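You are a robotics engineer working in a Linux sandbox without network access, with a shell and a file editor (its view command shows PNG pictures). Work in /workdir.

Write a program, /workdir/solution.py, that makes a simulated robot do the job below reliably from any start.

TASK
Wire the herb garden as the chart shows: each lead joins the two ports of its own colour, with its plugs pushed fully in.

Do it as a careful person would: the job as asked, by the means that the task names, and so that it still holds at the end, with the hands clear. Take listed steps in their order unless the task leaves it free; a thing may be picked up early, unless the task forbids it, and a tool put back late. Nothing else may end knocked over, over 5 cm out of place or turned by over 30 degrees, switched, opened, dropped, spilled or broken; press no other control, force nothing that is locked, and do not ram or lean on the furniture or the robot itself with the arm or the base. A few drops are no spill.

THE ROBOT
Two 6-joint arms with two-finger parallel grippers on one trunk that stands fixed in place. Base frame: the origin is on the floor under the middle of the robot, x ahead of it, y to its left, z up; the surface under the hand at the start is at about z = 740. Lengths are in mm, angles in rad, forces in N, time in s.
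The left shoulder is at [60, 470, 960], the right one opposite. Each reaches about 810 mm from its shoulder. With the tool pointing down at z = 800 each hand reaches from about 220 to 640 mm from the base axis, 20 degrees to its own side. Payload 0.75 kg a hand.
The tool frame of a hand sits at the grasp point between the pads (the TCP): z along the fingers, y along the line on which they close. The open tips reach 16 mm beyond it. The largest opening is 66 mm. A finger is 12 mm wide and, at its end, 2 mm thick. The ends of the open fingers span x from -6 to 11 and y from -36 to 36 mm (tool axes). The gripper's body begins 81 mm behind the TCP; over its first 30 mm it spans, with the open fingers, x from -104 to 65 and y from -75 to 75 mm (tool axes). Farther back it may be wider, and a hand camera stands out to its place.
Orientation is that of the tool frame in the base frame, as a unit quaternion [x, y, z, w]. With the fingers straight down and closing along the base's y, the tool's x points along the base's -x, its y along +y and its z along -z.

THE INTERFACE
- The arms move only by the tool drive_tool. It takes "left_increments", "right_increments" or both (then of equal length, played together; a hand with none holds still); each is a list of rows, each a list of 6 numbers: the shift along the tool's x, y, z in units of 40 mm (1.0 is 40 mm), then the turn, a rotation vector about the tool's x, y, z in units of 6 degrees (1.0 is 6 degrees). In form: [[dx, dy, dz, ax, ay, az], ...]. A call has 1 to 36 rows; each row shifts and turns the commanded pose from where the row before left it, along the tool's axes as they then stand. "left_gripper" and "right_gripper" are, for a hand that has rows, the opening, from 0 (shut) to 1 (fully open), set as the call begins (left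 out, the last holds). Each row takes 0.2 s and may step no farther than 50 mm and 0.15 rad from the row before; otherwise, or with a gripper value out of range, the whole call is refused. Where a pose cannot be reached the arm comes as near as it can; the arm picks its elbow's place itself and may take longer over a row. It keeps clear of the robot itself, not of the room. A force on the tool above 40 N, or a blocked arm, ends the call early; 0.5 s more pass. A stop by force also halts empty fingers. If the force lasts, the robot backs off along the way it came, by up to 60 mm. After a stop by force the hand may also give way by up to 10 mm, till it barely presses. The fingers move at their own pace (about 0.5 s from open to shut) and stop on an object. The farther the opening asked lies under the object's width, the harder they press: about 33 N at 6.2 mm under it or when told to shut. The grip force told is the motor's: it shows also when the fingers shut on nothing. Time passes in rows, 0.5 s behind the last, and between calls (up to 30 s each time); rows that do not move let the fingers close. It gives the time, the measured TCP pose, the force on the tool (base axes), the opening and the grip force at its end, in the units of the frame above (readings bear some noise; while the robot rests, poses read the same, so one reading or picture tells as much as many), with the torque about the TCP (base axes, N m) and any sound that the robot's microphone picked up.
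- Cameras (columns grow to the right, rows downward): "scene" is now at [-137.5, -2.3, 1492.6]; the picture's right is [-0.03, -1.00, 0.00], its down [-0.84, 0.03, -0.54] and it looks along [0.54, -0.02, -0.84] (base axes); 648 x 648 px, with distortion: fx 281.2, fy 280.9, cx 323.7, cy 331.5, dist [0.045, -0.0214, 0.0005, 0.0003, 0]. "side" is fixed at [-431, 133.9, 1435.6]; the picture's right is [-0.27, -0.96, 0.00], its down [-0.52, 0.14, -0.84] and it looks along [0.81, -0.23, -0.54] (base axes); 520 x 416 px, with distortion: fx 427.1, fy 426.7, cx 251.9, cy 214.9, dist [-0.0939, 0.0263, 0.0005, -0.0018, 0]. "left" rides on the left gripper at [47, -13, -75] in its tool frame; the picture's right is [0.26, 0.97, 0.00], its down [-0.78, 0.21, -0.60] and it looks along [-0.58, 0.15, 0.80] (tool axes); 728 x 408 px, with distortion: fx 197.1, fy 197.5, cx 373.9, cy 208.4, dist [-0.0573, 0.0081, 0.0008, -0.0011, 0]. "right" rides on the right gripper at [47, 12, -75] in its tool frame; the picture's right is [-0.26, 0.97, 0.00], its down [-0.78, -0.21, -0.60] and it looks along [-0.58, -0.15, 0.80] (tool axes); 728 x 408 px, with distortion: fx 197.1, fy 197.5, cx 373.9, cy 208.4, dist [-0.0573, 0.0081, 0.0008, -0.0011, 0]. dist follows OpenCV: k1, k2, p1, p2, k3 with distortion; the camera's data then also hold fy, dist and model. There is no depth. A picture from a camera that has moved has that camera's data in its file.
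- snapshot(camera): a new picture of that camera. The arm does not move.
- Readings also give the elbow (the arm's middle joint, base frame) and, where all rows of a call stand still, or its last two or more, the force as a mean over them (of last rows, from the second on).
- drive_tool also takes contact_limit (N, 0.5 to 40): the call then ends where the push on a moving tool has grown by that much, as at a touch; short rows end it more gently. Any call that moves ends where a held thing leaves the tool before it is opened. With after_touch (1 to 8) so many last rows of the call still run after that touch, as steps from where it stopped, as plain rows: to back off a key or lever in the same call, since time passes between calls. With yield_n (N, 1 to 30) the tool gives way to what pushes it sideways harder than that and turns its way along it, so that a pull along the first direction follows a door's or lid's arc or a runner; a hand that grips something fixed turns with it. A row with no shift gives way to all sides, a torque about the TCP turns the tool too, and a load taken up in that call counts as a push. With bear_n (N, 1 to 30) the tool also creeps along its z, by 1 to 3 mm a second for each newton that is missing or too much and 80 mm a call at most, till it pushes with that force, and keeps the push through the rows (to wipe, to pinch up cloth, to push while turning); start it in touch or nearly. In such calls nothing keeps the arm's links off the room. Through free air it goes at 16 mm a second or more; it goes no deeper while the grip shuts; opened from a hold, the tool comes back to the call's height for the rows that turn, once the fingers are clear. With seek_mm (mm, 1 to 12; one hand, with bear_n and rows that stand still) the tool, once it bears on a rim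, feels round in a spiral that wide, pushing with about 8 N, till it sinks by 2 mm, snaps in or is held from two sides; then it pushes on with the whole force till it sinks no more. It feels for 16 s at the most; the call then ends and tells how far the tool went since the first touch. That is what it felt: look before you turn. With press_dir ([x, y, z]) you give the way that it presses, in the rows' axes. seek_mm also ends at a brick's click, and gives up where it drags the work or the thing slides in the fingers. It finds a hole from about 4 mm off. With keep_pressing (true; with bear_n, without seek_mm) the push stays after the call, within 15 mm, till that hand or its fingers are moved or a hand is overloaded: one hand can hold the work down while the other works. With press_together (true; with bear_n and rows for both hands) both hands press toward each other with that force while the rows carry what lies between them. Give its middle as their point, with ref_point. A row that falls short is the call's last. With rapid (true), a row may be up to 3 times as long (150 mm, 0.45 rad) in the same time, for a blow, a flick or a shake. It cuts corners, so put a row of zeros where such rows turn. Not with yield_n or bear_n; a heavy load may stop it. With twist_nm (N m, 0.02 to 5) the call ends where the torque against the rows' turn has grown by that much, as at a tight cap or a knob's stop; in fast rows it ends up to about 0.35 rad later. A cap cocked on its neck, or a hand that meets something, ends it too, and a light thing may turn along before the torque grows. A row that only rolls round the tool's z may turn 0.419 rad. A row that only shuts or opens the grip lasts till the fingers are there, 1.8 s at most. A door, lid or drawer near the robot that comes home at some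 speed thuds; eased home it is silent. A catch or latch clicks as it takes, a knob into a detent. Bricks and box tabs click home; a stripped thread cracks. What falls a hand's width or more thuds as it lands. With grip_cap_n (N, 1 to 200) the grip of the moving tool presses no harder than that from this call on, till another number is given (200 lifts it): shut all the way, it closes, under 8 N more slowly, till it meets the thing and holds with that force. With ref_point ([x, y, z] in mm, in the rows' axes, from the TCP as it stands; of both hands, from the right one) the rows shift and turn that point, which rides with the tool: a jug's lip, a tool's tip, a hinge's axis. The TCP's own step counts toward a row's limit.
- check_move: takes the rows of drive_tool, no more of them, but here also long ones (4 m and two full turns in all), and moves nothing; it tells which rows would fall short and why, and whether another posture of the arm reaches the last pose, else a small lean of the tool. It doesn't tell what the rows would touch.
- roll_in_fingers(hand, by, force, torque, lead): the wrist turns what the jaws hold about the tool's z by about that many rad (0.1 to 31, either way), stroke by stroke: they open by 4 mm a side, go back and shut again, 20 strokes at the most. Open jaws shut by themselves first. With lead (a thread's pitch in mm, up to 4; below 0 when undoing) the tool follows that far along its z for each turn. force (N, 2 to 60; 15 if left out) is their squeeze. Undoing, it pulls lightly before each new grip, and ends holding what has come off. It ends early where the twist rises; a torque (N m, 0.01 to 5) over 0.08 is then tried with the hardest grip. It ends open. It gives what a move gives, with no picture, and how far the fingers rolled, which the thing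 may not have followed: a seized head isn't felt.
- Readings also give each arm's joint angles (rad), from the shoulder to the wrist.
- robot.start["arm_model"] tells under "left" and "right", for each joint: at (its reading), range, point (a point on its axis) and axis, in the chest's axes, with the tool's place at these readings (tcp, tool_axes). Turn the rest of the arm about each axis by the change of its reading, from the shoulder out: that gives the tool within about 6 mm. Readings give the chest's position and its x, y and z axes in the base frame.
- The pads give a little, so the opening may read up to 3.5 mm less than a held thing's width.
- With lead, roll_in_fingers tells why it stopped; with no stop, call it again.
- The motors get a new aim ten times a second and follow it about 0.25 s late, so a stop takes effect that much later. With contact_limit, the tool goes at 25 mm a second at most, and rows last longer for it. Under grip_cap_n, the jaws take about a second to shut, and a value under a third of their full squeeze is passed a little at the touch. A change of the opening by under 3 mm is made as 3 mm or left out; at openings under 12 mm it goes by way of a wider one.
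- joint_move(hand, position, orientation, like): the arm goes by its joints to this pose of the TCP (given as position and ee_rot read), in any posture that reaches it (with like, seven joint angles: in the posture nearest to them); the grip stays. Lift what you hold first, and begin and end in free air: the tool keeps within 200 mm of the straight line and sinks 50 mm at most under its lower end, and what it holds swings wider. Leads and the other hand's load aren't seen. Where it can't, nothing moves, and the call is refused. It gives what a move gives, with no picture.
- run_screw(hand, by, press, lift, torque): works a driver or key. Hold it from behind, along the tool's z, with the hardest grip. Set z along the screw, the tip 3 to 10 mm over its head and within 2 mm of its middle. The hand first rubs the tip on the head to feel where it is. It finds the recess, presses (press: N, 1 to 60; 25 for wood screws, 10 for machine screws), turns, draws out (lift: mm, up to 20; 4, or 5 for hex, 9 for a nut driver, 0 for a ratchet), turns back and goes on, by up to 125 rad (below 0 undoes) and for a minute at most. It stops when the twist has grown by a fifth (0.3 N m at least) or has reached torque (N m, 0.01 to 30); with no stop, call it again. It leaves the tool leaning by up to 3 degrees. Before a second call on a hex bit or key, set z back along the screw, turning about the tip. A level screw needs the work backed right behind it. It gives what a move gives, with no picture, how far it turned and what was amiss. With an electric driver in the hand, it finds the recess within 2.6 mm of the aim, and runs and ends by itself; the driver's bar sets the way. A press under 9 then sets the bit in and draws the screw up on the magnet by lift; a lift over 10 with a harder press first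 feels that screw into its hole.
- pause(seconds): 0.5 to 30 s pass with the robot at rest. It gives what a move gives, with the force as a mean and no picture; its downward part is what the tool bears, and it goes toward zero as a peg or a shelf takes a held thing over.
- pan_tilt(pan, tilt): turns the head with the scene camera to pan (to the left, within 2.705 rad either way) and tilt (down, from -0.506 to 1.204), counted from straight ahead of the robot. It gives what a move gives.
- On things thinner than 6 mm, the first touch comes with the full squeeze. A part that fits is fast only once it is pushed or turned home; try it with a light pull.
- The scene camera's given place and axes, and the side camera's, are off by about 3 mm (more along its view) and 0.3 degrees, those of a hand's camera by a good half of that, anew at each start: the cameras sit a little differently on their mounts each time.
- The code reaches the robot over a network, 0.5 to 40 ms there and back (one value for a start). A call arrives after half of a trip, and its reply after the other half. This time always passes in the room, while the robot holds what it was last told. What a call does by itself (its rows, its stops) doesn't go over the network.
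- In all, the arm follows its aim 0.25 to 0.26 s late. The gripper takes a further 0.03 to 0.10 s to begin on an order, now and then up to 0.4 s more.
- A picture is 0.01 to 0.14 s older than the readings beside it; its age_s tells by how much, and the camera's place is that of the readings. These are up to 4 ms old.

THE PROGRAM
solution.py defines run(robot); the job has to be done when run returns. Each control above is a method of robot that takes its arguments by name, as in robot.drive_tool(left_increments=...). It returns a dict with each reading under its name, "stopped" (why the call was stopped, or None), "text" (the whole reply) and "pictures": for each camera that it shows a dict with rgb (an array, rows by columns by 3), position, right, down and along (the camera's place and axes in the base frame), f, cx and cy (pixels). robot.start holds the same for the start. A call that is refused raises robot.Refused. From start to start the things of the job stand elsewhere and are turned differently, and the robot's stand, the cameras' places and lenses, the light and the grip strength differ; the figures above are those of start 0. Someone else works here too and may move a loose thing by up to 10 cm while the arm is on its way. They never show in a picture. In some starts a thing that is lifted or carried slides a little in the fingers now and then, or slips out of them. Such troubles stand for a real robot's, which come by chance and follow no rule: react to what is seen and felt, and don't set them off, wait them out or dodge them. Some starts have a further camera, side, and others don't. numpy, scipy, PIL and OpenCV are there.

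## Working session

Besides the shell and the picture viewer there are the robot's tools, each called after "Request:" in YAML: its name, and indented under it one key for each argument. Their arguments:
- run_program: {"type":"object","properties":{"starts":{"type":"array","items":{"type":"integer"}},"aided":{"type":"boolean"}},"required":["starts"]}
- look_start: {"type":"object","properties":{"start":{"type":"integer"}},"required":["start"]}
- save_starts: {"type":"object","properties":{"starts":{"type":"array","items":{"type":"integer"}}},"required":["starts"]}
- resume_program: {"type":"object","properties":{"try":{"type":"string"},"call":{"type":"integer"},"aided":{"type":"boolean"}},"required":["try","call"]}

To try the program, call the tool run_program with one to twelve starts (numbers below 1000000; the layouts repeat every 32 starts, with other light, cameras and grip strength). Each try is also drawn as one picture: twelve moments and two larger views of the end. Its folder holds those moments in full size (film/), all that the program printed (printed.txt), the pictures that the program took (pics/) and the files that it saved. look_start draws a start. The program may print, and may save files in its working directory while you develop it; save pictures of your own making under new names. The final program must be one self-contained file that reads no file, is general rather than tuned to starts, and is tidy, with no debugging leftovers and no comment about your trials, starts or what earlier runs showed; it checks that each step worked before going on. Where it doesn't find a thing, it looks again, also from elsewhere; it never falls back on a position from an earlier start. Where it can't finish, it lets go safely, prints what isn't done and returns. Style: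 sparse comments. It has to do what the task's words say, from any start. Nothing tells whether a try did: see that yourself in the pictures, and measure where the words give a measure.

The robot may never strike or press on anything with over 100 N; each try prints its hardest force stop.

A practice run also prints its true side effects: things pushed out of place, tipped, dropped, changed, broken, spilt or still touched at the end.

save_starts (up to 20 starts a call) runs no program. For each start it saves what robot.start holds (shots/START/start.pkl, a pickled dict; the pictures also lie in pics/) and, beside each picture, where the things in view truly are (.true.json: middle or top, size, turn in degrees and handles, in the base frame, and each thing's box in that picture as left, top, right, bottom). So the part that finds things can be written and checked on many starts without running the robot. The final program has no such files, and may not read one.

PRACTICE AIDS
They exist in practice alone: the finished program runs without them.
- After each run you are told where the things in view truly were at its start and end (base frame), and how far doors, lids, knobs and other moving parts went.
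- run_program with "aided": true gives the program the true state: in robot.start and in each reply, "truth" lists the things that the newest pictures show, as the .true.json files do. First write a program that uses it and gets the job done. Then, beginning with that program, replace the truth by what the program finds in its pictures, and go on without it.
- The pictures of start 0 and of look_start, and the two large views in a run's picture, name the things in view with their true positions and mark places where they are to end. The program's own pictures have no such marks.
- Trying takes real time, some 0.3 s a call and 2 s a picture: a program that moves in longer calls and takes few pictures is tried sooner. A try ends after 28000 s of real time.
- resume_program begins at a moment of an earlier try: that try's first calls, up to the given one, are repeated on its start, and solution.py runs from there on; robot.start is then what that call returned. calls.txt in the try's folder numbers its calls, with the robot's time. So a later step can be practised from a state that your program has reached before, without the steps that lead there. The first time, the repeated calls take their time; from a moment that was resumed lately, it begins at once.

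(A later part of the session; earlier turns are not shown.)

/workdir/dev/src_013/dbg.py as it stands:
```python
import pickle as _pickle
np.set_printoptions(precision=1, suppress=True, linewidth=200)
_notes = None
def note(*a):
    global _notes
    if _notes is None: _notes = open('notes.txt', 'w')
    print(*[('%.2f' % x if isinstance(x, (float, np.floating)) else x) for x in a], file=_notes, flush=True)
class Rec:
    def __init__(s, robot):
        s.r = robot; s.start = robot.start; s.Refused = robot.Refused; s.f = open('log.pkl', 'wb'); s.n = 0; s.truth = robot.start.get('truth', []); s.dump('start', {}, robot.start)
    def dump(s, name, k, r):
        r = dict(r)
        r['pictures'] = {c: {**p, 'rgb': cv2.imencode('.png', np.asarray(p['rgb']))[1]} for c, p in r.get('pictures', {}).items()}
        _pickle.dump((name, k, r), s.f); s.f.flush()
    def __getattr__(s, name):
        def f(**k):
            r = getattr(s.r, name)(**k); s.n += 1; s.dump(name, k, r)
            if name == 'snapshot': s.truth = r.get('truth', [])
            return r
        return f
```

```bash
cd /workdir; sed -n 341,660p src/job.py; cat src/build.py src/dbg.py src/n.sh
```

```text
        if not arm.reaches(p, R):
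            return self.fail(plug, 'cramped')
        held = Held(self.close_on(seen, grasp, nudge), grasp.tilt + dip)
        if not holding(arm):
            arm.grip(grasp.opening)
            arm.line(arm.p + 40 * up, R, 10)
            return self.fail(plug, 'missed')
        if covered:
            arm.line(arm.p + 6 * up, R, 6)
            arm.line(arm.p - 45 * heading(seen.yaw) + 4 * up, R, 10)
        arm.line(arm.p + 40 * up, R, 10)
        self.withdraw(arm)
        if not holding(arm):
            return self.fail(plug, 'slipped')
        view = self.look_from(arm).in_frame(arm.p, arm.R)
        if not (grasp.flip or self.grip_offset[arm].any()):
            fit = fit_held(view, plug.colour, held.centre, held.pitch)
            self.grip_offset[arm] = np.clip(fit[0], -3, 3) * Y if fit else np.zeros(3)
            note('      offset', self.grip_offset[arm])  #D
        tangles = sum(c == plug.colour and kind == 'tangled' for c, _, kind in self.failures)
        if tangles < 3 and self.caught_another(arm, view, plug.colour):
            self.fail(plug, 'tangled')
            return self.lay(plug, grasp, close_by=True)
        return held

    def put_down(self, arm, p, R):
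        if not self.approach(arm, p + Z * 26, R):
            p, R = np.array([min(arm.p[0], self.planner.face - 60), arm.p[1], p[2]]), arm.R
            arm.line(p + Z * 26, R, 10)
        arm.touch_down(p + Z * 12, R, Z, 30)
        note('      laid', arm.p - p, arm.opening)  #D
        arm.grip(22)
        arm.line(arm.p + Z * 40, R, 10)

    def put_down_here(self, arm):
        self.put_down(arm, np.array([self.planner.face - CLEAR_OF_FACE, arm.p[1], TABLE_Z + FINGER_END]), arm.R)

    def lay(self, plug, grasp, close_by=False):
        """Puts the held plug down where there is room for the next grasp."""
        avoid = [p for c, p, _ in self.failures if c == plug.colour]
        spot = self.fresh = self.planner.free_spot(self.scene, plug, grasp, avoid, close_by)
        if spot:
            self.put_down(grasp.arm, *replace(grasp, roll=0.0).pose(spot.centre, spot.yaw))
        else:
            self.put_down_here(grasp.arm)

    # ---- plugging

    def enter(self, port, held):
        """Finds the port with the held plug's pin and pushes the plug in. Gives what went wrong, if anything."""
        arm, roll, trim = port.entry.arm, port.entry.roll, np.zeros(3)
        mouth, tries = self.mouths[arm, port], 0

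        def advance(x, offset, step):
            """Moves the tip to x before the mouth; gives how far it ends from there."""
            p, R = held.pose(mouth + [x, *offset], roll)
            arm.line(p + trim, R, step, learn=False)
            error = arm.p + arm.R @ held.tip - mouth - [x, *offset]
            note('      aim', x, error, trim, arm.force, self.robot.near(port.colour, arm))  #D
            return error

        for attempt in range(len(MISSES) + 3):
            _, held = self.sight_held(arm, port.colour, held, 0.5 if attempt else 1)
            self.grip_offset[arm] = held.centre * Y
            if not (holding(arm) and 0.25 < held.pitch < 0.85 and tries < len(MISSES)):
                break
            if not attempt and not self.approach(arm, *held.pose(mouth + [-45, 0, 6], roll), held.pose(mouth, roll)):
                return 'snagged'
            for x, z, step in ((-26, 2, 6), (-12, 0, 4)):
                error = advance(x, (0, z), step)
                if norm(error) > 22:
                    return 'snagged'
                trim -= 0.6 * error * [0, 1, 1]
            self.drag = arm.force
            view, held = self.sight_held(arm, port.colour, held, 0.5)
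            mouth = self.mouths[arm, port] = self.sight_mouth(view, port, mouth)
            error = advance(-3, MISSES[tries], 2.5) * [0, 1, 1]
            trim -= 0.6 * error
            if norm(error) < 3:
                tries += 1
                if advance(8, MISSES[tries - 1], 2)[0] > -4.5 and self.push_home(port, held):
                    return None
            arm.line(*held.pose(mouth + [-18, 0, 0], roll), 6, learn=False)
            arm.line(*held.pose(mouth + [-48, 0, 6], roll), 12, learn=False)
        return 'no entry'

    def push_home(self, port, held):
        """Pushes in short steps, swaying, and harder where the plug doesn't yield, till it goes no farther.

        False if the plug behaves as one that stands on the face beside the port.
        """
        arm, mouth = port.entry.arm, self.mouths[port.entry.arm, port]
        arm.snapped, force, gained, deepest, stalls, since_snap = False, 6.0, 3.0, 0.0, 0, []
        hardest = 21 if port.snapped else 33
        gentle = max(np.sqrt(max(33 ** 2 - norm(self.drag[1:]) ** 2, 0)) + self.drag[0], 5)
        start = arm.p + arm.R @ held.tip - mouth - 1.5 * Z
        for stroke in range(30):
            before = arm.p + arm.R @ held.tip - mouth
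            back = start - before
            advance = np.r_[np.clip(gained, 1, 3), np.clip(back[1:] / 4, -1.2, 1.2)] + Z * np.clip(back[2] + 3, -3, 0)
            arm.push(mouth + before * [0, 1, 1], orient(0, held.pitch, port.entry.roll), advance, force, gentle, SWAY)
            tip = arm.p + arm.R @ held.tip - mouth
            depth, gained = tip[0], tip[0] - before[0]
            note('      push F', force, gentle, 'd', depth, 'g', gained, tip[1:], arm.force, arm.snapped, self.robot.near(port.colour, arm))  #D
            if arm.snapped:
                since_snap.append(gained)
                force, stalls = max(force, 12), len(since_snap)
            elif not holding(arm) or norm(tip[1:]) > 12 or gained > 8.5 or depth > 43 or (stroke and depth < 9.5):
                arm.relax()
                return False
            elif depth > deepest + 0.5:
                deepest, stalls = depth, 0
            else:
                stalls += force >= hardest - 3
            if stalls >= 4:
                break
            force = min(force + 3 * (gained < 2), hardest)
        arm.relax()
        port.firm = port.snapped or sum(since_snap) > 2.5
        port.snapped |= arm.snapped
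        port.pushes += 1
        note('      relaxed', sum(since_snap), arm.force, self.robot.near(port.colour, arm))  #D
        return True

    def let_go(self, entry):
        arm = entry.arm
        arm.grip(22)
        arm.line(arm.p + turn(X * entry.roll) @ [-4, 0, 34], arm.R, 8, learn=False)

    def inspect(self, port):
        """Looks how far the plug is in, from above it. Gives the gap between body and face, or None."""
        arm, gap = port.entry.arm, None
        for shift in ((0, 0, 0), (-12, 4, 4), (10, -4, 8)):
            arm.line(arm.p + shift, arm.R, 8, learn=False, opening=42)
            view = self.look_from(arm)
            mouth = find_arch(view, port.colour, self.mouths[arm, port])
            gap = None if mouth is None else fit_seated(view, port.colour, mouth)
            if gap is not None:
                break
        port.filled = port.snapped or gap is not None
        port.home = port.firm if gap is None else gap < (3.0 if port.firm else 1.5 if port.pushes > 2 else -9)
        note('   RESULT', port.colour, gap, port.home, self.robot.near(port.colour, arm), 't', self.robot.time)  #D
        return gap

    def take_again(self, port, gap):
        """Grips a plug that stands out of its port by gap. Gives how it is held, or None."""
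        arm, roll, mouth = port.entry.arm, port.entry.roll, self.mouths[port.entry.arm, port]
        held = usual_hold(port.entry.tilt, GRIP_AT - 2)
        held.centre += self.grip_offset[arm]
        tip, up = mouth + X * (PIN_LENGTH - gap), turn(X * roll) @ Z
        p, R = held.pose(tip, roll)
        arm.line(p + 24 * up - 6 * X, R, 6, opening=24)
        arm.line(p + 12 * up - 3 * X, R, 4)
        arm.line(p, R, 4, learn=False)
        arm.grip(0)
        note('      again', arm.opening, arm.p - p)  #D
        axis = arm.R.T @ X
        return Held(arm.R.T @ (tip - TIP * X - arm.p), np.arctan2(axis[2], -axis[0])) if holding(arm) else None

    def secure(self, port):
        """Checks a plug in its port, and pushes it again while it stands out."""
        for pushes_left in (2, 1, 0):
            gap = self.inspect(port)
            if port.home or not (port.filled and pushes_left):
                return
            held = self.take_again(port, max(gap or 0, 0))
            if held:
                self.push_home(port, held)
            self.let_go(port.entry)

    def revisit(self, port):
        note('VISIT', port.colour, port.place, port.filled)  #D
        port.visits += 1
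        entry = port.entry
        p, R = usual_hold(entry.tilt).pose(self.mouths[entry.arm, port] + X * PIN_LENGTH, entry.roll)
        if self.approach(entry.arm, p + turn(X * entry.roll) @ [-4, 0, 34], R, (p - X * PIN_LENGTH, R), opening=42):
            self.secure(port)
        self.park(entry.arm)

    def plug_in(self, plug, grasp, entry):
        arm, port = entry.arm, plug.port
        note('PLUG', "colour='%s'" % plug.colour, plug.centre, '(%d)' % np.degrees(plug.yaw), arm.name, np.degrees([grasp.tilt, grasp.roll, entry.roll]), port.place, 't', self.robot.time)  #D
        if not self.sight_port(port, entry):
            entry.cost += 6
            port.setbacks += 1
            note('   FAIL', port.colour, 'no port')  #D
            self.park(arm)
            self.find_again(port)
            return True
        held = self.pick(plug, grasp)
        if held:
            port.entry, port.snapped, port.firm, port.pushes = entry, False, False, 0
            trouble = self.enter(port, held)
            if trouble:
                entry.cost += 6
                port.setbacks += 1
                self.fail(plug, trouble)
                if holding(arm):
                    self.lay(plug, grasp, close_by=trouble == 'snagged')
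                self.tugged |= trouble == 'snagged'
            else:
                self.let_go(entry)
                self.secure(port)
        self.park(arm)
        return True

    def move(self, plug, spots=()):
        """Takes a plug to the first of the spots that the hand reaches, else to a free one. False if it can't."""
        tried = [grasp for p, grasp in self.grasps_tried if same(plug, p, 25)]
        grasp = self.planner.any_grasp(plug, tried, *spots[:1])
        if grasp is None:
            return False
        level = replace(grasp, roll=0.0)
        spot = next((s for s in spots if self.planner.grasp_cost(level, s.centre, s.yaw) < 45), None)
        note('DRAW' if spots else 'MOVE', "colour='%s'" % plug.colour, plug.centre, '(%d)' % np.degrees(plug.yaw), grasp.arm.name, np.degrees([grasp.tilt, grasp.roll, grasp.flip]), spot and spot.centre, 't', self.robot.time)  #D
        self.grasps_tried.append((plug, grasp))
        if self.pick(plug, grasp):
            if spot:
                self.put_down(grasp.arm, *level.pose(spot.centre, spot.yaw))
            else:
                self.lay(plug, grasp)
        self.park(grasp.arm)
        return True

    # ---- deciding

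    def options(self, plug, plugs):
        """What may be done with a plug, as (how long it should wait, action, its arguments).

        So that no lead is carried round another, all are first drawn out to the side of their outer ports.
        Then the controller is filled from its ends inward, and last the outer ports, short leads first.
        Plugs that lie near the devices are taken before others are plugged in over them.
        """
        planner, port, loose = self.planner, plug.port, len(self.free_ports(plug.colour)) > 1
        outer = loose and not port.inner and port.side * np.sin(plug.yaw) > 0
        if outer and port.side * (planner.drawn_out(port) - plug.centre[1]) > 60:
            spots = planner.drawing_spots(self.scene, plug, [p for p in plugs if p.colour != plug.colour])
            yield 100 - port.span / 4, self.move, (plug, spots)
        if port.inner:
            beyond = port.side * (port.place[1] - plug.centre[1])
            wait = 400 - abs(port.place[1] - planner.middle) + 2 * max(beyond - 90, 0)
        else:
            wait = (1500 if loose else 700) + port.span / 2
        near = [p for p in plugs if planner.face - p.centre[0] < NEAR_FACE]
        blocked = any(p is not plug and in_front(p, port) for p in near)
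        blocks = plug in near and any(in_front(plug, p) for p in self.ports if not p.filled and p is not port)
        wait -= 90 * blocks + 40 * same(plug, self.fresh, 40)
        way = planner.direct(plug, port)
        if way and not self.failed_at(plug.colour, plug.centre, 'unseen', 'missed', 'cramped') % 2:
            yield wait + 280 * blocked, self.plug_in, (plug, *way[1:])
            wait += 1000
        yield min(wait, 480) if blocks else wait + 30, self.move, (plug,)

    def deal_with(self, plugs):
        """Does the most pressing thing with one of these plugs. False if none can be taken."""
        options = []
        for plug in plugs:
            setbacks = self.failed_at(plug.colour, plug.centre, 'unseen', 'missed', 'cramped') + plug.port.setbacks
            options += [(wait + 30 * setbacks ** 2, *rest) for wait, *rest in self.options(plug, plugs)]
        options.sort(key=lambda option: option[0])
        note('   options', [(round(o[0]), o[2][0].colour, round(o[2][0].centre[1]), 'MDP'[len(o[2]) - 1]) for o in options[:6]])  #D
        self.fresh = None
        return any(action(*arguments) for _, action, arguments in options)

    def step(self):
        """Does the next thing that is needed. False if nothing is left that can be done."""
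        self.scene = self.look('scene')
        if self.tugged and all(port.filled for port in self.ports):
            self.tugged = False
            for port in self.ports:
                port.home = False
        doubtful = [port for port in self.ports if port.entry and port.visits < 3 and self.in_doubt(port)]
        for port in doubtful:
            self.revisit(port)
        if doubtful or all(port.filled for port in self.ports):
            return bool(doubtful)
        if self.deal_with(self.survey_plugs([self.scene])):
            return True
        self.searches += 1
        note('SEARCH')  #D
        return self.searches <= 4 and self.deal_with(self.survey_plugs(self.look_over_table()))

    def stand_down(self):
        for arm in self.arms:
            arm.settle(arm.q)
            if holding(arm):
                self.put_down_here(arm)
            self.park(arm)

    def run(self):
        for arm in self.arms:
            self.park(arm)
        self.survey_ports()
        if not self.ports:
            print('Not done: the ports were not found.')
            return
        for arm in self.arms:
            self.calibrate(arm)
        most, idle = 0, 0
        while idle < PATIENCE:
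            if self.robot.time > LIMIT: break  #D
            try:
                if not self.step():
                    break
            except (self.robot.Refused, ValueError) as trouble:
                import traceback; note('TROUBLE', traceback.format_exc())  #D
                print('A step was broken off:', trouble)
                self.stand_down()
            done = sum(port.filled for port in self.ports)
            most, idle = max(most, done), 0 if done > most else idle + 1
        for port in self.ports:
            if not port.home:
                print('Not done: the %s port at y = %.0f has no plug pushed home.' % (port.colour, port.place[1]))


def run(robot):
    robot = Rec(robot)  #D
    Job(robot).run()
import sys,re
final='--final' in sys.argv
files=[a for a in sys.argv[1:] if not a.startswith('--')]
if not final: files.insert(1,'dbg.py')
src=''.join(open('/workdir/src/'+f).read() for f in files)
if final: src=re.sub(r'(?m)^.*#D\n','',src)
open('/workdir/solution.py','w').write(src)
import pickle as _pickle
np.set_printoptions(precision=1, suppress=True, linewidth=200)
LIMIT = 2400
_notes = None
def note(*a):
    global _notes
    if _notes is None: _notes = open('notes.txt', 'w')
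    print(*[('%.2f' % x if isinstance(x, (float, np.floating)) else x) for x in a], file=_notes, flush=True)
class Rec:
    def __init__(s, robot):
        s.r = robot; s.start = robot.start; s.Refused = robot.Refused; s.f = open('log.pkl', 'wb'); s.n = 0; s.time = 0; s.truth = robot.start.get('truth', []); s.dump('start', {}, robot.start)
    def dump(s, name, k, r):
        r = dict(r)
        r['pictures'] = {c: {**p, 'rgb': cv2.imencode('.png', np.asarray(p['rgb']))[1]} for c, p in r.get('pictures', {}).items()}
        _pickle.dump((name, k, r), s.f); s.f.flush()
    def near(s, colour, arm):
        return [(*[round(v) for v in t['centre']], round(t['yaw'] % 180), round(t['tilt'])) for t in s.truth if t['name'] == colour + ' plug' and norm(arm.p - t['centre']) < 75]
    def lying(s, colour):
        return [(*[round(v) for v in t['centre']], round((t['yaw'] + 90) % 180)) for t in s.truth if t['name'] == colour + ' plug']
    def __getattr__(s, name):
        def f(**k):
            r = getattr(s.r, name)(**k); s.n += 1; s.dump(name, k, r)
            s.truth = r.get('truth', s.truth); s.time = r.get('time', s.time)
            return r
        return f
#!/bin/bash
# usage: n.sh RUN [grep pattern]
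sed -e 's/array//g; s/np.float64//g; s/stopped in row \([0-9]*\) ([a-z]* hand): the force on the tool passed its limit at \([0-9]*\) N.*/FSTOP\1/; s/Plug(colour=//; s/colour=//; s/\(\.[0-9][0-9]\)[0-9]*/\1/g; s/[()]//g; s/  */ /g; s/\[ /[/g' /workdir/runs/$1*/notes.txt | grep -E "${2:-.}" | cut -c1-${W:-170}
```

Request:
run_program:
  starts: [212,214,216,217,218,219,220,221,222,223]
  aided: true

```text
start 212: the program ran to its end; ended at 1279 s after 939 calls; force stops 13, the hardest at 40 N; side effects: none; picture: runs/025_start212/film.png
truly, at the start (base frame, mm): red lead middle [496.0, 43.0, 743.0]; red plug middle [479.0, 344.0, 747.0], turned 4.0 degrees; red plug middle [512.0, -257.0, 747.0], turned -177.0 degrees; yellow lead middle [478.0, -91.0, 744.0]; yellow plug middle [506.0, 120.0, 747.0], turned -16.0 degrees; yellow plug middle [450.0, -301.0, 747.0], turned 170.0 degrees; green lead middle [377.0, -21.0, 753.0]; green plug middle [414.0, 172.0, 747.0], turned 163.0 degrees; green plug middle [405.0, -214.0, 747.0], turned 10.0 degrees; blue lead middle [392.0, -190.0, 743.0]; blue plug middle [371.0, 96.0, 747.0], turned 5.0 degrees; blue plug middle [412.0, -477.0, 747.0], turned -176.0 degrees; orange lead middle [435.0, -19.0, 744.0]; orange plug middle [436.0, 296.0, 747.0], turned 177.0 degrees; orange plug middle [464.0, -332.0, 747.0], turned -25.0 degrees
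truly, at the end (base frame, mm): red lead middle [409.0, 107.0, 758.0]; red plug middle [551.0, 250.0, 782.0], turned -90.0 degrees; red plug middle [551.0, -58.0, 782.0], turned -90.0 degrees; yellow lead middle [438.0, 50.0, 765.0]; yellow plug middle [551.0, 115.0, 782.0], turned 91.0 degrees; yellow plug middle [551.0, -16.0, 782.0], turned 91.0 degrees; green lead middle [443.0, -239.0, 764.0]; green plug middle [551.0, -184.0, 782.0], turned 89.0 degrees; green plug middle [551.0, -290.0, 782.0], turned -96.0 degrees; blue lead middle [412.0, -240.0, 758.0]; blue plug middle [551.0, -100.0, 782.0], turned 89.0 degrees; blue plug middle [551.0, -380.0, 782.0], turned 93.0 degrees; orange lead middle [406.0, -323.0, 755.0]; orange plug middle [551.0, -142.0, 782.0], turned 89.0 degrees; orange plug middle [551.0, -480.0, 782.0], turned -90.0 degrees

start 214: the program ran to its end; ended at 1082 s after 808 calls; force stops 13, the hardest at 40 N; side effects: none; picture: runs/025_start214/film.png
truly, at the start (base frame, mm): red lead middle [475.0, -28.0, 743.0]; red plug middle [455.0, 272.0, 747.0], turned 4.0 degrees; red plug middle [494.0, -328.0, 747.0], turned -177.0 degrees; yellow lead middle [529.0, 49.0, 744.0]; yellow plug middle [528.0, 262.0, 747.0], turned 1.0 degrees; yellow plug middle [528.0, -163.0, 747.0], turned 180.0 degrees; green lead middle [406.0, 59.0, 744.0]; green plug middle [415.0, 259.0, 747.0], turned 177.0 degrees; green plug middle [399.0, -141.0, 747.0], turned -2.0 degrees; blue lead middle [387.0, -36.0, 743.0]; blue plug middle [379.0, 251.0, 747.0], turned 2.0 degrees; blue plug middle [393.0, -322.0, 747.0], turned -179.0 degrees; orange lead middle [357.0, 67.0, 743.0]; orange plug middle [375.0, 382.0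, 747.0], turned -3.0 degrees; orange plug middle [336.0, -248.0, 747.0], turned 176.0 degrees
truly, at the end (base frame, mm): red lead middle [408.0, 200.0, 757.0]; red plug middle [551.0, 350.0, 782.0], turned 90.0 degrees; red plug middle [551.0, 42.0, 782.0], turned 90.0 degrees; yellow lead middle [439.0, 151.0, 762.0]; yellow plug middle [551.0, 215.0, 782.0], turned 90.0 degrees; yellow plug middle [551.0, 84.0, 782.0], turned 90.0 degrees; green lead middle [444.0, -141.0, 762.0]; green plug middle [551.0, -84.0, 782.0], turned 89.0 degrees; green plug middle [551.0, -190.0, 782.0], turned -92.0 degrees; blue lead middle [428.0, -169.0, 759.0]; blue plug middle [551.0, 0.0, 782.0], turned -90.0 degrees; blue plug middle [551.0, -280.0, 782.0], turned -89.0 degrees; orange lead middle [403.0, -209.0, 756.0]; orange plug middle [551.0, -42.0, 782.0], turned 90.0 degrees; orange plug middle [551.0, -380.0, 782.0], turned 92.0 degrees

start 216: the program ran to its end; ended at 1189 s after 893 calls; force stops 4, the hardest at 40 N; side effects: none; picture: runs/025_start216/film.png
truly, at the start (base frame, mm): red lead middle [474.0, -59.0, 743.0]; red plug middle [467.0, 242.0, 747.0], turned 2.0 degrees; red plug middle [479.0, -360.0, 747.0], turned -179.0 degrees; yellow lead middle [374.0, -86.0, 744.0]; yellow plug middle [388.0, 126.0, 747.0], turned -3.0 degrees; yellow plug middle [358.0, -298.0, 747.0], turned 175.0 degrees; green lead middle [427.0, 54.0, 745.0]; green plug middle [387.0, 250.0, 747.0], turned -166.0 degrees; green plug middle [458.0, -144.0, 747.0], turned 7.0 degrees; blue lead middle [317.0, -199.0, 743.0]; blue plug middle [311.0, 88.0, 747.0], turned 2.0 degrees; blue plug middle [322.0, -486.0, 747.0], turned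 -179.0 degrees; orange lead middle [418.0, 54.0, 743.0]; orange plug middle [391.0, 368.0, 747.0], turned 5.0 degrees; orange plug middle [445.0, -261.0, 747.0], turned -176.0 degrees
truly, at the end (base frame, mm): red lead middle [359.0, 158.0, 758.0]; red plug middle [501.0, 300.0, 782.0], turned -89.0 degrees; red plug middle [501.0, -8.0, 782.0], turned -90.0 degrees; yellow lead middle [388.0, 100.0, 764.0]; yellow plug middle [501.0, 165.0, 782.0], turned -90.0 degrees; yellow plug middle [501.0, 34.0, 782.0], turned 91.0 degrees; green lead middle [393.0, -189.0, 764.0]; green plug middle [501.0, -134.0, 782.0], turned 89.0 degrees; green plug middle [501.0, -240.0, 782.0], turned -92.0 degrees; blue lead middle [362.0, -189.0, 759.0]; blue plug middle [501.0, -50.0, 782.0], turned 90.0 degrees; blue plug middle [501.0, -330.0, 782.0], turned 92.0 degrees; orange lead middle [356.0, -273.0, 755.0]; orange plug middle [501.0, -92.0, 782.0], turned 89.0 degrees; orange plug middle [501.0, -430.0, 782.0], turned 90.0 degrees

start 217: the program ran to its end; ended at 1365 s after 996 calls; force stops 0; side effects: none; picture: runs/025_start217/film.png
truly, at the start (base frame, mm): red lead middle [411.0, 90.0, 743.0]; red plug middle [370.0, 388.0, 747.0], turned -174.0 degrees; red plug middle [452.0, -209.0, 747.0], turned -175.0 degrees; yellow lead middle [408.0, -184.0, 748.0]; yellow plug middle [405.0, 25.0, 747.0], turned 13.0 degrees; yellow plug middle [368.0, -391.0, 747.0], turned 170.0 degrees; green lead middle [368.0, -46.0, 745.0]; green plug middle [385.0, 152.0, 747.0], turned -177.0 degrees; green plug middle [356.0, -243.0, 747.0], turned 5.0 degrees; blue lead middle [424.0, -194.0, 743.0]; blue plug middle [456.0, 87.0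, 747.0], turned -2.0 degrees; blue plug middle [379.0, -474.0, 747.0], turned 178.0 degrees; orange lead middle [376.0, -140.0, 744.0]; orange plug middle [341.0, 170.0, 747.0], turned -3.0 degrees; orange plug middle [436.0, -446.0, 747.0], turned 179.0 degrees
truly, at the end (base frame, mm): red lead middle [358.0, 147.0, 757.0]; red plug middle [501.0, 300.0, 782.0], turned -90.0 degrees; red plug middle [501.0, -8.0, 782.0], turned 90.0 degrees; yellow lead middle [386.0, 99.0, 763.0]; yellow plug middle [501.0, 165.0, 782.0], turned -90.0 degrees; yellow plug middle [501.0, 34.0, 782.0], turned -90.0 degrees; green lead middle [393.0, -188.0, 764.0]; green plug middle [501.0, -134.0, 782.0], turned 89.0 degrees; green plug middle [501.0, -240.0, 782.0], turned -92.0 degrees; blue lead middle [362.0, -190.0, 758.0]; blue plug middle [501.0, -50.0, 782.0], turned 90.0 degrees; blue plug middle [501.0, -330.0, 782.0], turned 90.0 degrees; orange lead middle [356.0, -275.0, 755.0]; orange plug middle [501.0, -92.0, 782.0], turned 89.0 degrees; orange plug middle [501.0, -430.0, 782.0], turned 90.0 degrees

start 218: the program ran to its end; ended at 1064 s after 797 calls; force stops 6, the hardest at 40 N; side effects: none; picture: runs/025_start218/film.png
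truly, at the start (base frame, mm): red lead middle [479.0, -30.0, 743.0]; red plug middle [460.0, 269.0, 747.0], turned 5.0 degrees; red plug middle [502.0, -328.0, 747.0], turned 180.0 degrees; yellow lead middle [475.0, -84.0, 744.0]; yellow plug middle [506.0, 126.0, 747.0], turned -6.0 degrees; yellow plug middle [463.0, -295.0, 747.0], turned -176.0 degrees; green lead middle [410.0, 44.0, 746.0]; green plug middle [417.0, 237.0, 747.0], turned 6.0 degrees; green plug middle [319.0, -123.0, 749.0], turned 153.0 degrees; blue lead middle [410.0, -138.0, 743.0]; blue plug middle [385.0, 145.0, 747.0], turned 3.0 degrees; blue plug middle [416.0, -423.0, 747.0], turned -177.0 degrees; orange lead middle [340.0, -88.0, 743.0]; orange plug middle [338.0, 228.0, 747.0], turned 1.0 degrees; orange plug middle [339.0, -404.0, 747.0], turned 180.0 degrees
truly, at the end (base frame, mm): red lead middle [410.0, 157.0, 756.0]; red plug middle [551.0, 300.0, 782.0], turned 90.0 degrees; red plug middle [551.0, -8.0, 782.0], turned 90.0 degrees; yellow lead middle [439.0, 101.0, 762.0]; yellow plug middle [551.0, 165.0, 782.0], turned -88.0 degrees; yellow plug middle [551.0, 34.0, 782.0], turned 92.0 degrees; green lead middle [444.0, -189.0, 762.0]; green plug middle [551.0, -134.0, 782.0], turned 89.0 degrees; green plug middle [551.0, -240.0, 782.0], turned -92.0 degrees; blue lead middle [416.0, -206.0, 758.0]; blue plug middle [551.0, -50.0, 782.0], turned 89.0 degrees; blue plug middle [551.0, -330.0, 782.0], turned -95.0 degrees; orange lead middle [403.0, -259.0, 756.0]; orange plug middle [551.0, -92.0, 782.0], turned 90.0 degrees; orange plug middle [551.0, -430.0, 782.0], turned 92.0 degrees

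start 219: the program ran to its end; ended at 1233 s after 930 calls; force stops 0; side effects: none; picture: runs/025_start219/film.png
truly, at the start (base frame, mm): red lead middle [372.0, -105.0, 744.0]; red plug middle [345.0, 193.0, 747.0], turned 9.0 degrees; red plug middle [406.0, -402.0, 747.0], turned 180.0 degrees; yellow lead middle [350.0, -187.0, 744.0]; yellow plug middle [341.0, 25.0, 747.0], turned -180.0 degrees; yellow plug middle [372.0, -398.0, 747.0], turned 6.0 degrees; green lead middle [408.0, -46.0, 744.0]; green plug middle [406.0, 154.0, 747.0], turned -180.0 degrees; green plug middle [411.0, -246.0, 747.0], turned 1.0 degrees; blue lead middle [353.0, -293.0, 743.0]; blue plug middle [406.0, -12.0, 747.0], turned -16.0 degrees; blue plug middle [309.0, -576.0, 747.0], turned 173.0 degrees; orange lead middle [273.0, -234.0, 743.0]; orange plug middle [284.0, 82.0, 747.0], turned -2.0 degrees; orange plug middle [261.0, -550.0, 747.0], turned 177.0 degrees; wiring chart middle [669.0, 315.0, 865.0], turned -70.0 degrees
truly, at the end (base frame, mm): red lead middle [326.0, 10.0, 757.0]; red plug middle [451.0, 200.0, 782.0], turned -90.0 degrees; red plug middle [451.0, -108.0, 782.0], turned -91.0 degrees; yellow lead middle [340.0, 11.0, 761.0]; yellow plug middle [451.0, 65.0, 782.0], turned -90.0 degrees; yellow plug middle [451.0, -66.0, 782.0], turned -91.0 degrees; green lead middle [343.0, -289.0, 765.0]; green plug middle [451.0, -234.0, 782.0], turned 89.0 degrees; green plug middle [451.0, -340.0, 782.0], turned -93.0 degrees; blue lead middle [321.0, -313.0, 758.0]; blue plug middle [451.0, -150.0, 782.0], turned -88.0 degrees; blue plug middle [451.0, -430.0, 782.0], turned 92.0 degrees; orange lead middle [308.0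, -378.0, 756.0]; orange plug middle [451.0, -192.0, 782.0], turned 89.0 degrees; orange plug middle [451.0, -530.0, 782.0], turned -90.0 degrees

start 220: the program ran to its end; ended at 1295 s after 967 calls; force stops 0; side effects: none; picture: runs/025_start220/film.png
truly, at the start (base frame, mm): red lead middle [352.0, -128.0, 743.0]; red plug middle [401.0, 169.0, 747.0], turned -9.0 degrees; red plug middle [301.0, -425.0, 747.0], turned 170.0 degrees; yellow lead middle [415.0, -170.0, 744.0]; yellow plug middle [413.0, 43.0, 747.0], turned 1.0 degrees; yellow plug middle [415.0, -382.0, 747.0], turned 180.0 degrees; green lead middle [314.0, -98.0, 744.0]; green plug middle [337.0, 101.0, 747.0], turned 173.0 degrees; green plug middle [293.0, -296.0, 747.0], turned -6.0 degrees; blue lead middle [250.0, -264.0, 744.0]; blue plug middle [272.0, 20.0, 747.0], turned -4.0 degrees; blue plug middle [226.0, -549.0, 747.0], turned 176.0 degrees; orange lead middle [253.0, -132.0, 743.0]; orange plug middle [255.0, 184.0, 747.0], turned 0.0 degrees; orange plug middle [246.0, -447.0, 747.0], turned 176.0 degrees
truly, at the end (base frame, mm): red lead middle [324.0, 72.0, 756.0]; red plug middle [451.0, 200.0, 782.0], turned -89.0 degrees; red plug middle [451.0, -108.0, 782.0], turned -91.0 degrees; yellow lead middle [339.0, 1.0, 761.0]; yellow plug middle [451.0, 65.0, 782.0], turned -90.0 degrees; yellow plug middle [451.0, -66.0, 782.0], turned -91.0 degrees; green lead middle [344.0, -290.0, 762.0]; green plug middle [451.0, -234.0, 782.0], turned 88.0 degrees; green plug middle [451.0, -340.0, 782.0], turned 94.0 degrees; blue lead middle [316.0, -301.0, 758.0]; blue plug middle [451.0, -150.0, 782.0], turned -88.0 degrees; blue plug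 middle [451.0, -430.0, 782.0], turned 91.0 degrees; orange lead middle [303.0, -359.0, 758.0]; orange plug middle [451.0, -192.0, 782.0], turned -88.0 degrees; orange plug middle [451.0, -530.0, 782.0], turned -90.0 degrees

start 221: the program ran to its end; ended at 1319 s after 979 calls; force stops 5, the hardest at 40 N; side effects: none; picture: runs/025_start221/film.png
truly, at the start (base frame, mm): red lead middle [490.0, 157.0, 743.0]; red plug middle [509.0, 458.0, 747.0], turned -3.0 degrees; red plug middle [470.0, -143.0, 747.0], turned 176.0 degrees; yellow lead middle [484.0, -133.0, 744.0]; yellow plug middle [463.0, 77.0, 747.0], turned 179.0 degrees; yellow plug middle [523.0, -342.0, 747.0], turned 12.0 degrees; green lead middle [426.0, 59.0, 744.0]; green plug middle [448.0, 257.0, 747.0], turned 173.0 degrees; green plug middle [407.0, -141.0, 747.0], turned -5.0 degrees; blue lead middle [383.0, -161.0, 743.0]; blue plug middle [384.0, 126.0, 747.0], turned 0.0 degrees; blue plug middle [379.0, -448.0, 747.0], turned 179.0 degrees; orange lead middle [357.0, 54.0, 743.0]; orange plug middle [364.0, 370.0, 747.0], turned -1.0 degrees; orange plug middle [349.0, -262.0, 747.0], turned 178.0 degrees
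truly, at the end (base frame, mm): red lead middle [410.0, 202.0, 755.0]; red plug middle [551.0, 350.0, 782.0], turned -81.0 degrees; red plug middle [551.0, 42.0, 782.0], turned 91.0 degrees; yellow lead middle [439.0, 151.0, 762.0]; yellow plug middle [551.0, 215.0, 782.0], turned 89.0 degrees; yellow plug middle [551.0, 84.0, 782.0], turned 91.0 degrees; green lead middle [444.0, -140.0, 762.0]; green plug middle [551.0, -84.0, 782.0], turned 88.0 degrees; green plug middle [551.0, -190.0, 782.0], turned -92.0 degrees; blue lead middle [417.0, -156.0, 759.0]; blue plug middle [551.0, 0.0, 782.0], turned 89.0 degrees; blue plug middle [551.0, -280.0, 782.0], turned -86.0 degrees; orange lead middle [403.0, -208.0, 756.0]; orange plug middle [550.0, -42.0, 782.0], turned 89.0 degrees; orange plug middle [551.0, -380.0, 782.0], turned 111.0 degrees

start 222: the program ran to its end; ended at 1239 s after 912 calls; force stops 18, the hardest at 45 N; side effects: none; picture: runs/025_start222/film.png
truly, at the start (base frame, mm): red lead middle [485.0, 7.0, 743.0]; red plug middle [480.0, 308.0, 747.0], turned 2.0 degrees; red plug middle [481.0, -294.0, 747.0], turned 176.0 degrees; yellow lead middle [499.0, -284.0, 744.0]; yellow plug middle [541.0, -76.0, 747.0], turned 165.0 degrees; yellow plug middle [474.0, -495.0, 747.0], turned -5.0 degrees; green lead middle [471.0, 7.0, 745.0]; green plug middle [412.0, 198.0, 747.0], turned -165.0 degrees; green plug middle [535.0, -183.0, 747.0], turned 7.0 degrees; blue lead middle [406.0, -276.0, 743.0]; blue plug middle [386.0, 11.0, 747.0], turned 4.0 degrees; blue plug middle [424.0, -562.0, 747.0], turned -177.0 degrees; orange lead middle [355.0, -111.0, 743.0]; orange plug middle [362.0, 205.0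, 747.0], turned -1.0 degrees; orange plug middle [345.0, -427.0, 747.0], turned 178.0 degrees
truly, at the end (base frame, mm): red lead middle [409.0, 57.0, 757.0]; red plug middle [551.0, 200.0, 782.0], turned -90.0 degrees; red plug middle [550.0, -108.0, 782.0], turned -91.0 degrees; yellow lead middle [438.0, 0.0, 763.0]; yellow plug middle [551.0, 65.0, 782.0], turned -90.0 degrees; yellow plug middle [551.0, -66.0, 782.0], turned -90.0 degrees; green lead middle [444.0, -290.0, 762.0]; green plug middle [551.0, -234.0, 782.0], turned -88.0 degrees; green plug middle [551.0, -340.0, 782.0], turned -92.0 degrees; blue lead middle [417.0, -307.0, 758.0]; blue plug middle [550.0, -150.0, 782.0], turned -85.0 degrees; blue plug middle [551.0, -430.0, 782.0], turned -110.0 degrees; orange lead middle [403.0, -358.0, 757.0]; orange plug middle [551.0, -192.0, 782.0], turned 89.0 degrees; orange plug middle [551.0, -530.0, 782.0], turned -90.0 degrees

start 223: the program ran to its end; ended at 1078 s after 774 calls; force stops 3, the hardest at 40 N; side effects: none; picture: runs/025_start223/film.png
truly, at the start (base frame, mm): red lead middle [468.0, 92.0, 743.0]; red plug middle [460.0, 393.0, 747.0], turned 1.0 degrees; red plug middle [469.0, -209.0, 747.0], turned -180.0 degrees; yellow lead middle [416.0, -114.0, 743.0]; yellow plug middle [335.0, 71.0, 751.0], turned 126.0 degrees; yellow plug middle [408.0, -321.0, 747.0], turned 171.0 degrees; green lead middle [366.0, 82.0, 744.0]; green plug middle [374.0, 281.0, 747.0], turned 176.0 degrees; green plug middle [398.0, -113.0, 747.0], turned 20.0 degrees; blue lead middle [319.0, -154.0, 744.0]; blue plug middle [323.0, 131.0, 747.0], turned 4.0 degrees; blue plug middle [342.0, -436.0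, 747.0], turned -167.0 degrees; orange lead middle [314.0, -20.0, 743.0]; orange plug middle [277.0, 293.0, 747.0], turned 9.0 degrees; orange plug middle [361.0, -331.0, 747.0], turned -172.0 degrees
truly, at the end (base frame, mm): red lead middle [358.0, 146.0, 757.0]; red plug middle [501.0, 300.0, 782.0], turned 90.0 degrees; red plug middle [501.0, -8.0, 782.0], turned 90.0 degrees; yellow lead middle [389.0, 101.0, 762.0]; yellow plug middle [501.0, 165.0, 782.0], turned 90.0 degrees; yellow plug middle [501.0, 34.0, 782.0], turned 91.0 degrees; green lead middle [393.0, -189.0, 762.0]; green plug middle [501.0, -134.0, 782.0], turned -90.0 degrees; green plug middle [501.0, -240.0, 782.0], turned -91.0 degrees; blue lead middle [372.0, -214.0, 759.0]; blue plug middle [501.0, -50.0, 782.0], turned -88.0 degrees; blue plug middle [501.0, -330.0, 782.0], turned -93.0 degrees; orange lead middle [353.0, -263.0, 756.0]; orange plug middle [501.0, -92.0, 782.0], turned -75.0 degrees; orange plug middle [501.0, -430.0, 782.0], turned 90.0 degrees
```

```bash
cd /workdir/src; for s in 212 214 216 217 218 219 220 221 222 223; do echo "== $s"; W=150 ./n.sh 025_start$s 'MOVE|FAIL|SEARCH|TROUBLE|VISIT|RESULT.*False|CALIB|REFUSED'; cat ../runs/025_start$s/printed.txt | tail -3; done
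```

```text
== 212
CALIBRATED left [-2.7 5.7 6.9]
CALIBRATED right [-3.4 -1.4 3.8]
 FAIL orange missed
MOVE 'red' [505. -64. 747.] 274 right [0. 18. 0.] None t 287.00
 RESULT yellow -0.50 False [550, 115, 782, 90, 90] t 931.20
 RESULT yellow 0.30 False [551, 115, 782, 93, 90] t 981.30
== 214
CALIBRATED left [-0.7 -1.2 -1. ]
CALIBRATED right [2.3 0.6 -2.6]
MOVE 'red' [466. 16. 747.] 274 left [15. 0. 0.] None t 339.30
== 216
CALIBRATED left [0.7 -2.9 -1.6]
CALIBRATED right [3. -0.1 -0.6]
MOVE 'red' [450.5 -35. 747. ] 285 left [30. 10. 0.] None t 268.10
 FAIL red missed
MOVE 'orange' [450. -81.5 747. ] 100 right [0. -18. 0.] None t 299.50
MOVE 'red' [468.5 -33.5 747. ] 289 right [0. 26. 0.] None t 347.90
== 217
CALIBRATED left [2.1 1.5 1. ]
CALIBRATED right [-0.4 0.7 -1.2]
MOVE 'red' [433.5 -24. 747. ] 275 left [30. 0. 0.] None t 296.10
 FAIL red missed
MOVE 'red' [439.5 -24.5 747. ] 280 right [0. 10. 0.] None t 327.60
 FAIL red missed
MOVE 'blue' [433.5 -59.5 747. ] 91 right [15. 0. 0.] None t 357.10
 FAIL orange unseen
MOVE 'orange' [415. -629.5 747. ] 270 right [15. 0. 0.] None t 1208.30
 RESULT orange 3.15 False [501, -430, 782, 91, 91] t 1314.40
== 218
CALIBRATED left [-1.3 0.7 0.6]
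CALIBRATED right [2.6 0.8 -3.4]
== 219
CALIBRATED left [1. -0.3 -1.5]
CALIBRATED right [-0.9 -1. 3.4]
 FAIL yellow tangled
 FAIL yellow tangled
== 220
CALIBRATED left [0.3 -1.6 0.4]
CALIBRATED right [-2.3 -0.3 1.5]
 FAIL orange missed
MOVE 'orange' [251. -175.5 747. ] 90 right [30. 0. 0.] None t 657.80
 FAIL orange missed
 FAIL orange missed
MOVE 'orange' [251. -175.5 747. ] 90 right [15. 0. 180.] None t 718.50
 FAIL orange cramped
 FAIL orange missed
MOVE 'orange' [251. -174. 747.] 85 left [30. 0. 180.] None t 1083.30
== 221
CALIBRATED left [-0.4 0.7 0.7]
CALIBRATED right [-3.2 -1.9 3.1]
 FAIL yellow tangled
 FAIL green tangled
== 222
CALIBRATED left [0.9 -2.3 0.6]
CALIBRATED right [5.1 -1.7 -1.5]
MOVE 'red' [487. -127. 747.] 274 right [0. 10. 0.] None t 290.60
MOVE 'yellow' [390. -58.5 747. ] 274 left [30. 0. 0.] None t 415.90
 RESULT green 4.26 False [547, -340, 782, 90, 90] t 879.80
== 223
CALIBRATED left [-2.5 0.9 2.4]
CALIBRATED right [1.5 -0.1 -2.5]
```

```bash
cd /workdir/src; W=170 ./n.sh 025_start222 'PLUG|RESULT|relaxed|CUT'; echo; W=170 ./n.sh 025_start221 'PLUG|RESULT|relaxed|CUT'
```

```text
PLUG 'green' [389.5 -241. 747. ] 94 right [30. 0. 0.] [558. -230. 782.] t 333.00
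 relaxed 5.76 [-0.6 0.7 3.2] [551, -234, 782, 92, 90]
 RESULT green 0.73 True [551, -234, 782, 93, 90] t 409.20
PLUG 'yellow' [430.5 -70. 747. ] 320 right [30. 0. 18.] [558. -62. 782.] t 464.10
 CUT right FSTOP8
 relaxed 4.05 [-11.5 -10.3 1.9] [551, -66, 782, 89, 90]
 RESULT yellow 0.99 True [551, -66, 782, 89, 90] t 540.80
PLUG 'red' [406.5 -136.5 747. ] 289 right [30. 0. 18.] [558. -104. 782.] t 547.90
 CUT right stopped in row 4 right hand: the held thing left the tool; the commanded pose is now the measured one []
 CUT right FSTOP8
 CUT right FSTOP9
 relaxed 14.83 [6. 3.3 -1.9] [550, -108, 782, 88, 91]
 RESULT red 1.95 True [550, -108, 782, 88, 91] t 618.90
PLUG 'orange' [366.5 -153.5 747. ] 94 right [30. 0. 0.] [558. -188. 782.] t 625.60
 relaxed 5.33 [-4. -2.6 0.6] [551, -192, 782, 89, 90]
 RESULT orange 0.83 True [551, -192, 782, 89, 90] t 695.60
PLUG 'blue' [405. -174. 747.] 109 right [30. 0. 6.] [558. -146. 782.] t 702.40
 CUT right FSTOP8
 CUT right FSTOP8
 CUT right FSTOP9
 relaxed 3.79 [3.9 2.7 -0.8] [550, -150, 782, 73, 89]
 RESULT blue 1.73 True [550, -150, 782, 73, 89] t 782.90
PLUG 'green' [418.5 -513.5 747. ] 289 right [30. 0. 0.] [558. -336. 782.] t 789.90
 CUT right FSTOP9
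 CUT right FSTOP9
 CUT right FSTOP9
 CUT right FSTOP8
 CUT right FSTOP9
 CUT right FSTOP9
 CUT right FSTOP1
 relaxed 0 [-2.7 -1.5 -1.5] [547, -340, 782, 90, 90]
 RESULT green 4.26 False [547, -340, 782, 90, 90] t 879.80
 CUT right FSTOP1
 relaxed 4.30 [-3.2 -0.9 -0.1] [551, -340, 782, 87, 90]
 RESULT green 2.72 True [551, -340, 782, 87, 90] t 904.50
PLUG 'yellow' [383. 261.5 747. ] 94 left [30. 0. -18.] [558. 68. 782.] t 911.60
 relaxed 4.93 [-4.1 4.2 -3.2] [551, 65, 782, 90, 90]
 RESULT yellow 1.12 True [551, 65, 782, 90, 90] t 983.20
PLUG 'blue' [419. -619.5 747. ] 275 right [30. 0. -12.] [558. -426. 782.] t 990.70
 CUT right FSTOP9
 relaxed 2.72 [-2.8 -0.2 -1.3] [551, -430, 782, 141, 90]
 RESULT blue 0.82 True [551, -430, 782, 138, 90] t 1068.50
PLUG 'red' [455. 397. 747.] 75 left [30. 0. 0.] [558. 202. 782.] t 1075.50
 CUT left FSTOP9
 relaxed 7.00 [-1.4 -1.2 3.6] [551, 200, 782, 90, 90]
 RESULT red 2.06 True [551, 200, 782, 90, 90] t 1142.40
PLUG 'orange' [369. -700. 747.] 274 right [30. 0. 18.] [558. -526. 782.] t 1149.70
 CUT right FSTOP9
 CUT right FSTOP9
 relaxed 6.36 [-5.2 0.5 -0.4] [551, -530, 782, 90, 90]
 RESULT orange -0.38 True [551, -530, 782, 90, 90] t 1231.80

 CUT left None ['left hand out of reach, approached as far as the arm can: row 5 row 5: joint 2 at its end 1 is at the shoulder; short by 8.0 mm and 0.0 rad']
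PLUG 'yellow' [445. 101.5 747. ] 274 left [37. 0. -12.] [564. 80. 782.] t 464.30
 CUT left FSTOP9
 relaxed 5.52 [5.1 -5.9 -1. ] [551, 84, 782, 91, 90]
 RESULT yellow 0.85 True [551, 84, 782, 91, 90] t 552.10
PLUG 'green' [447. -114. 747.] 90 right [37. 0. 12.] [564. -90. 782.] t 559.80
 CUT right FSTOP8
 relaxed 3.45 [-2. -3.9 1.1] [551, -84, 782, 92, 90]
 RESULT green 0.17 True [551, -84, 782, 91, 90] t 645.10
PLUG 'red' [371. 42. 747.] 215 left [37. 0. -18.] [564. 38. 782.] t 653.00
 relaxed 4.05 [-0.6 -0.1 -0.8] [551, 42, 782, 91, 90]
 RESULT red 0.94 True [551, 42, 782, 91, 90] t 743.30
PLUG 'orange' [347. -28. 747.] 105 right [37. 0. 18.] [564. -48. 782.] t 751.20
 CUT right FSTOP9
 relaxed 3.02 [1.4 4.4 3. ] [550, -42, 782, 90, 90]
 RESULT orange 1.28 True [550, -42, 782, 90, 90] t 839.70
PLUG 'blue' [371.5 -42. 747. ] 484 right [37. 0. 18.] [564. -6. 782.] t 848.10
 CUT right FSTOP8
 relaxed 8.09 [7.7 10.5 -2.9] [551, 0, 782, 88, 90]
 RESULT blue -0.01 True [551, 0, 782, 88, 90] t 925.60
PLUG 'green' [434.5 -381.5 747. ] 289 right [30. 0. 0.] [564. -198. 782.] t 933.70
 relaxed 5.38 [-2.2 -0.2 0.1] [551, -190, 782, 87, 90]
 RESULT green 1.62 True [551, -190, 782, 87, 90] t 998.50
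PLUG 'yellow' [415. 399.5 747. ] 90 left [30. 0. 0.] [564. 208. 782.] t 1005.40
 relaxed 5.71 [0.7 -1. -1.8] [551, 215, 782, 90, 90]
 RESULT yellow 0.27 True [551, 215, 782, 90, 90] t 1082.00
PLUG 'blue' [409.5 -480.5 747. ] 645 right [30. 0. -6.] [564. -288. 782.] t 1088.90
 CUT right FSTOP9
 relaxed 8.67 [-1.7 -1.8 -2.6] [551, -280, 782, 106, 89]
 RESULT blue -0.13 True [551, -280, 782, 106, 89] t 1159.40
PLUG 'red' [473. 547.5 747. ] 79 left [30. 0. 6.] [564. 344. 782.] t 1166.50
 relaxed 7.77 [-4.6 -0.4 2.6] [551, 350, 782, 84, 90]
 RESULT red 0.49 True [551, 350, 782, 99, 90] t 1234.00
PLUG 'orange' [379. -566. 747.] 270 right [30. 0. -12.] [564. -390. 782.] t 1240.90
 relaxed 6.56 [-2.4 0.4 -1.1] [551, -380, 782, 111, 91]
 RESULT orange 0.90 True [551, -380, 782, 111, 91] t 1312.10
```

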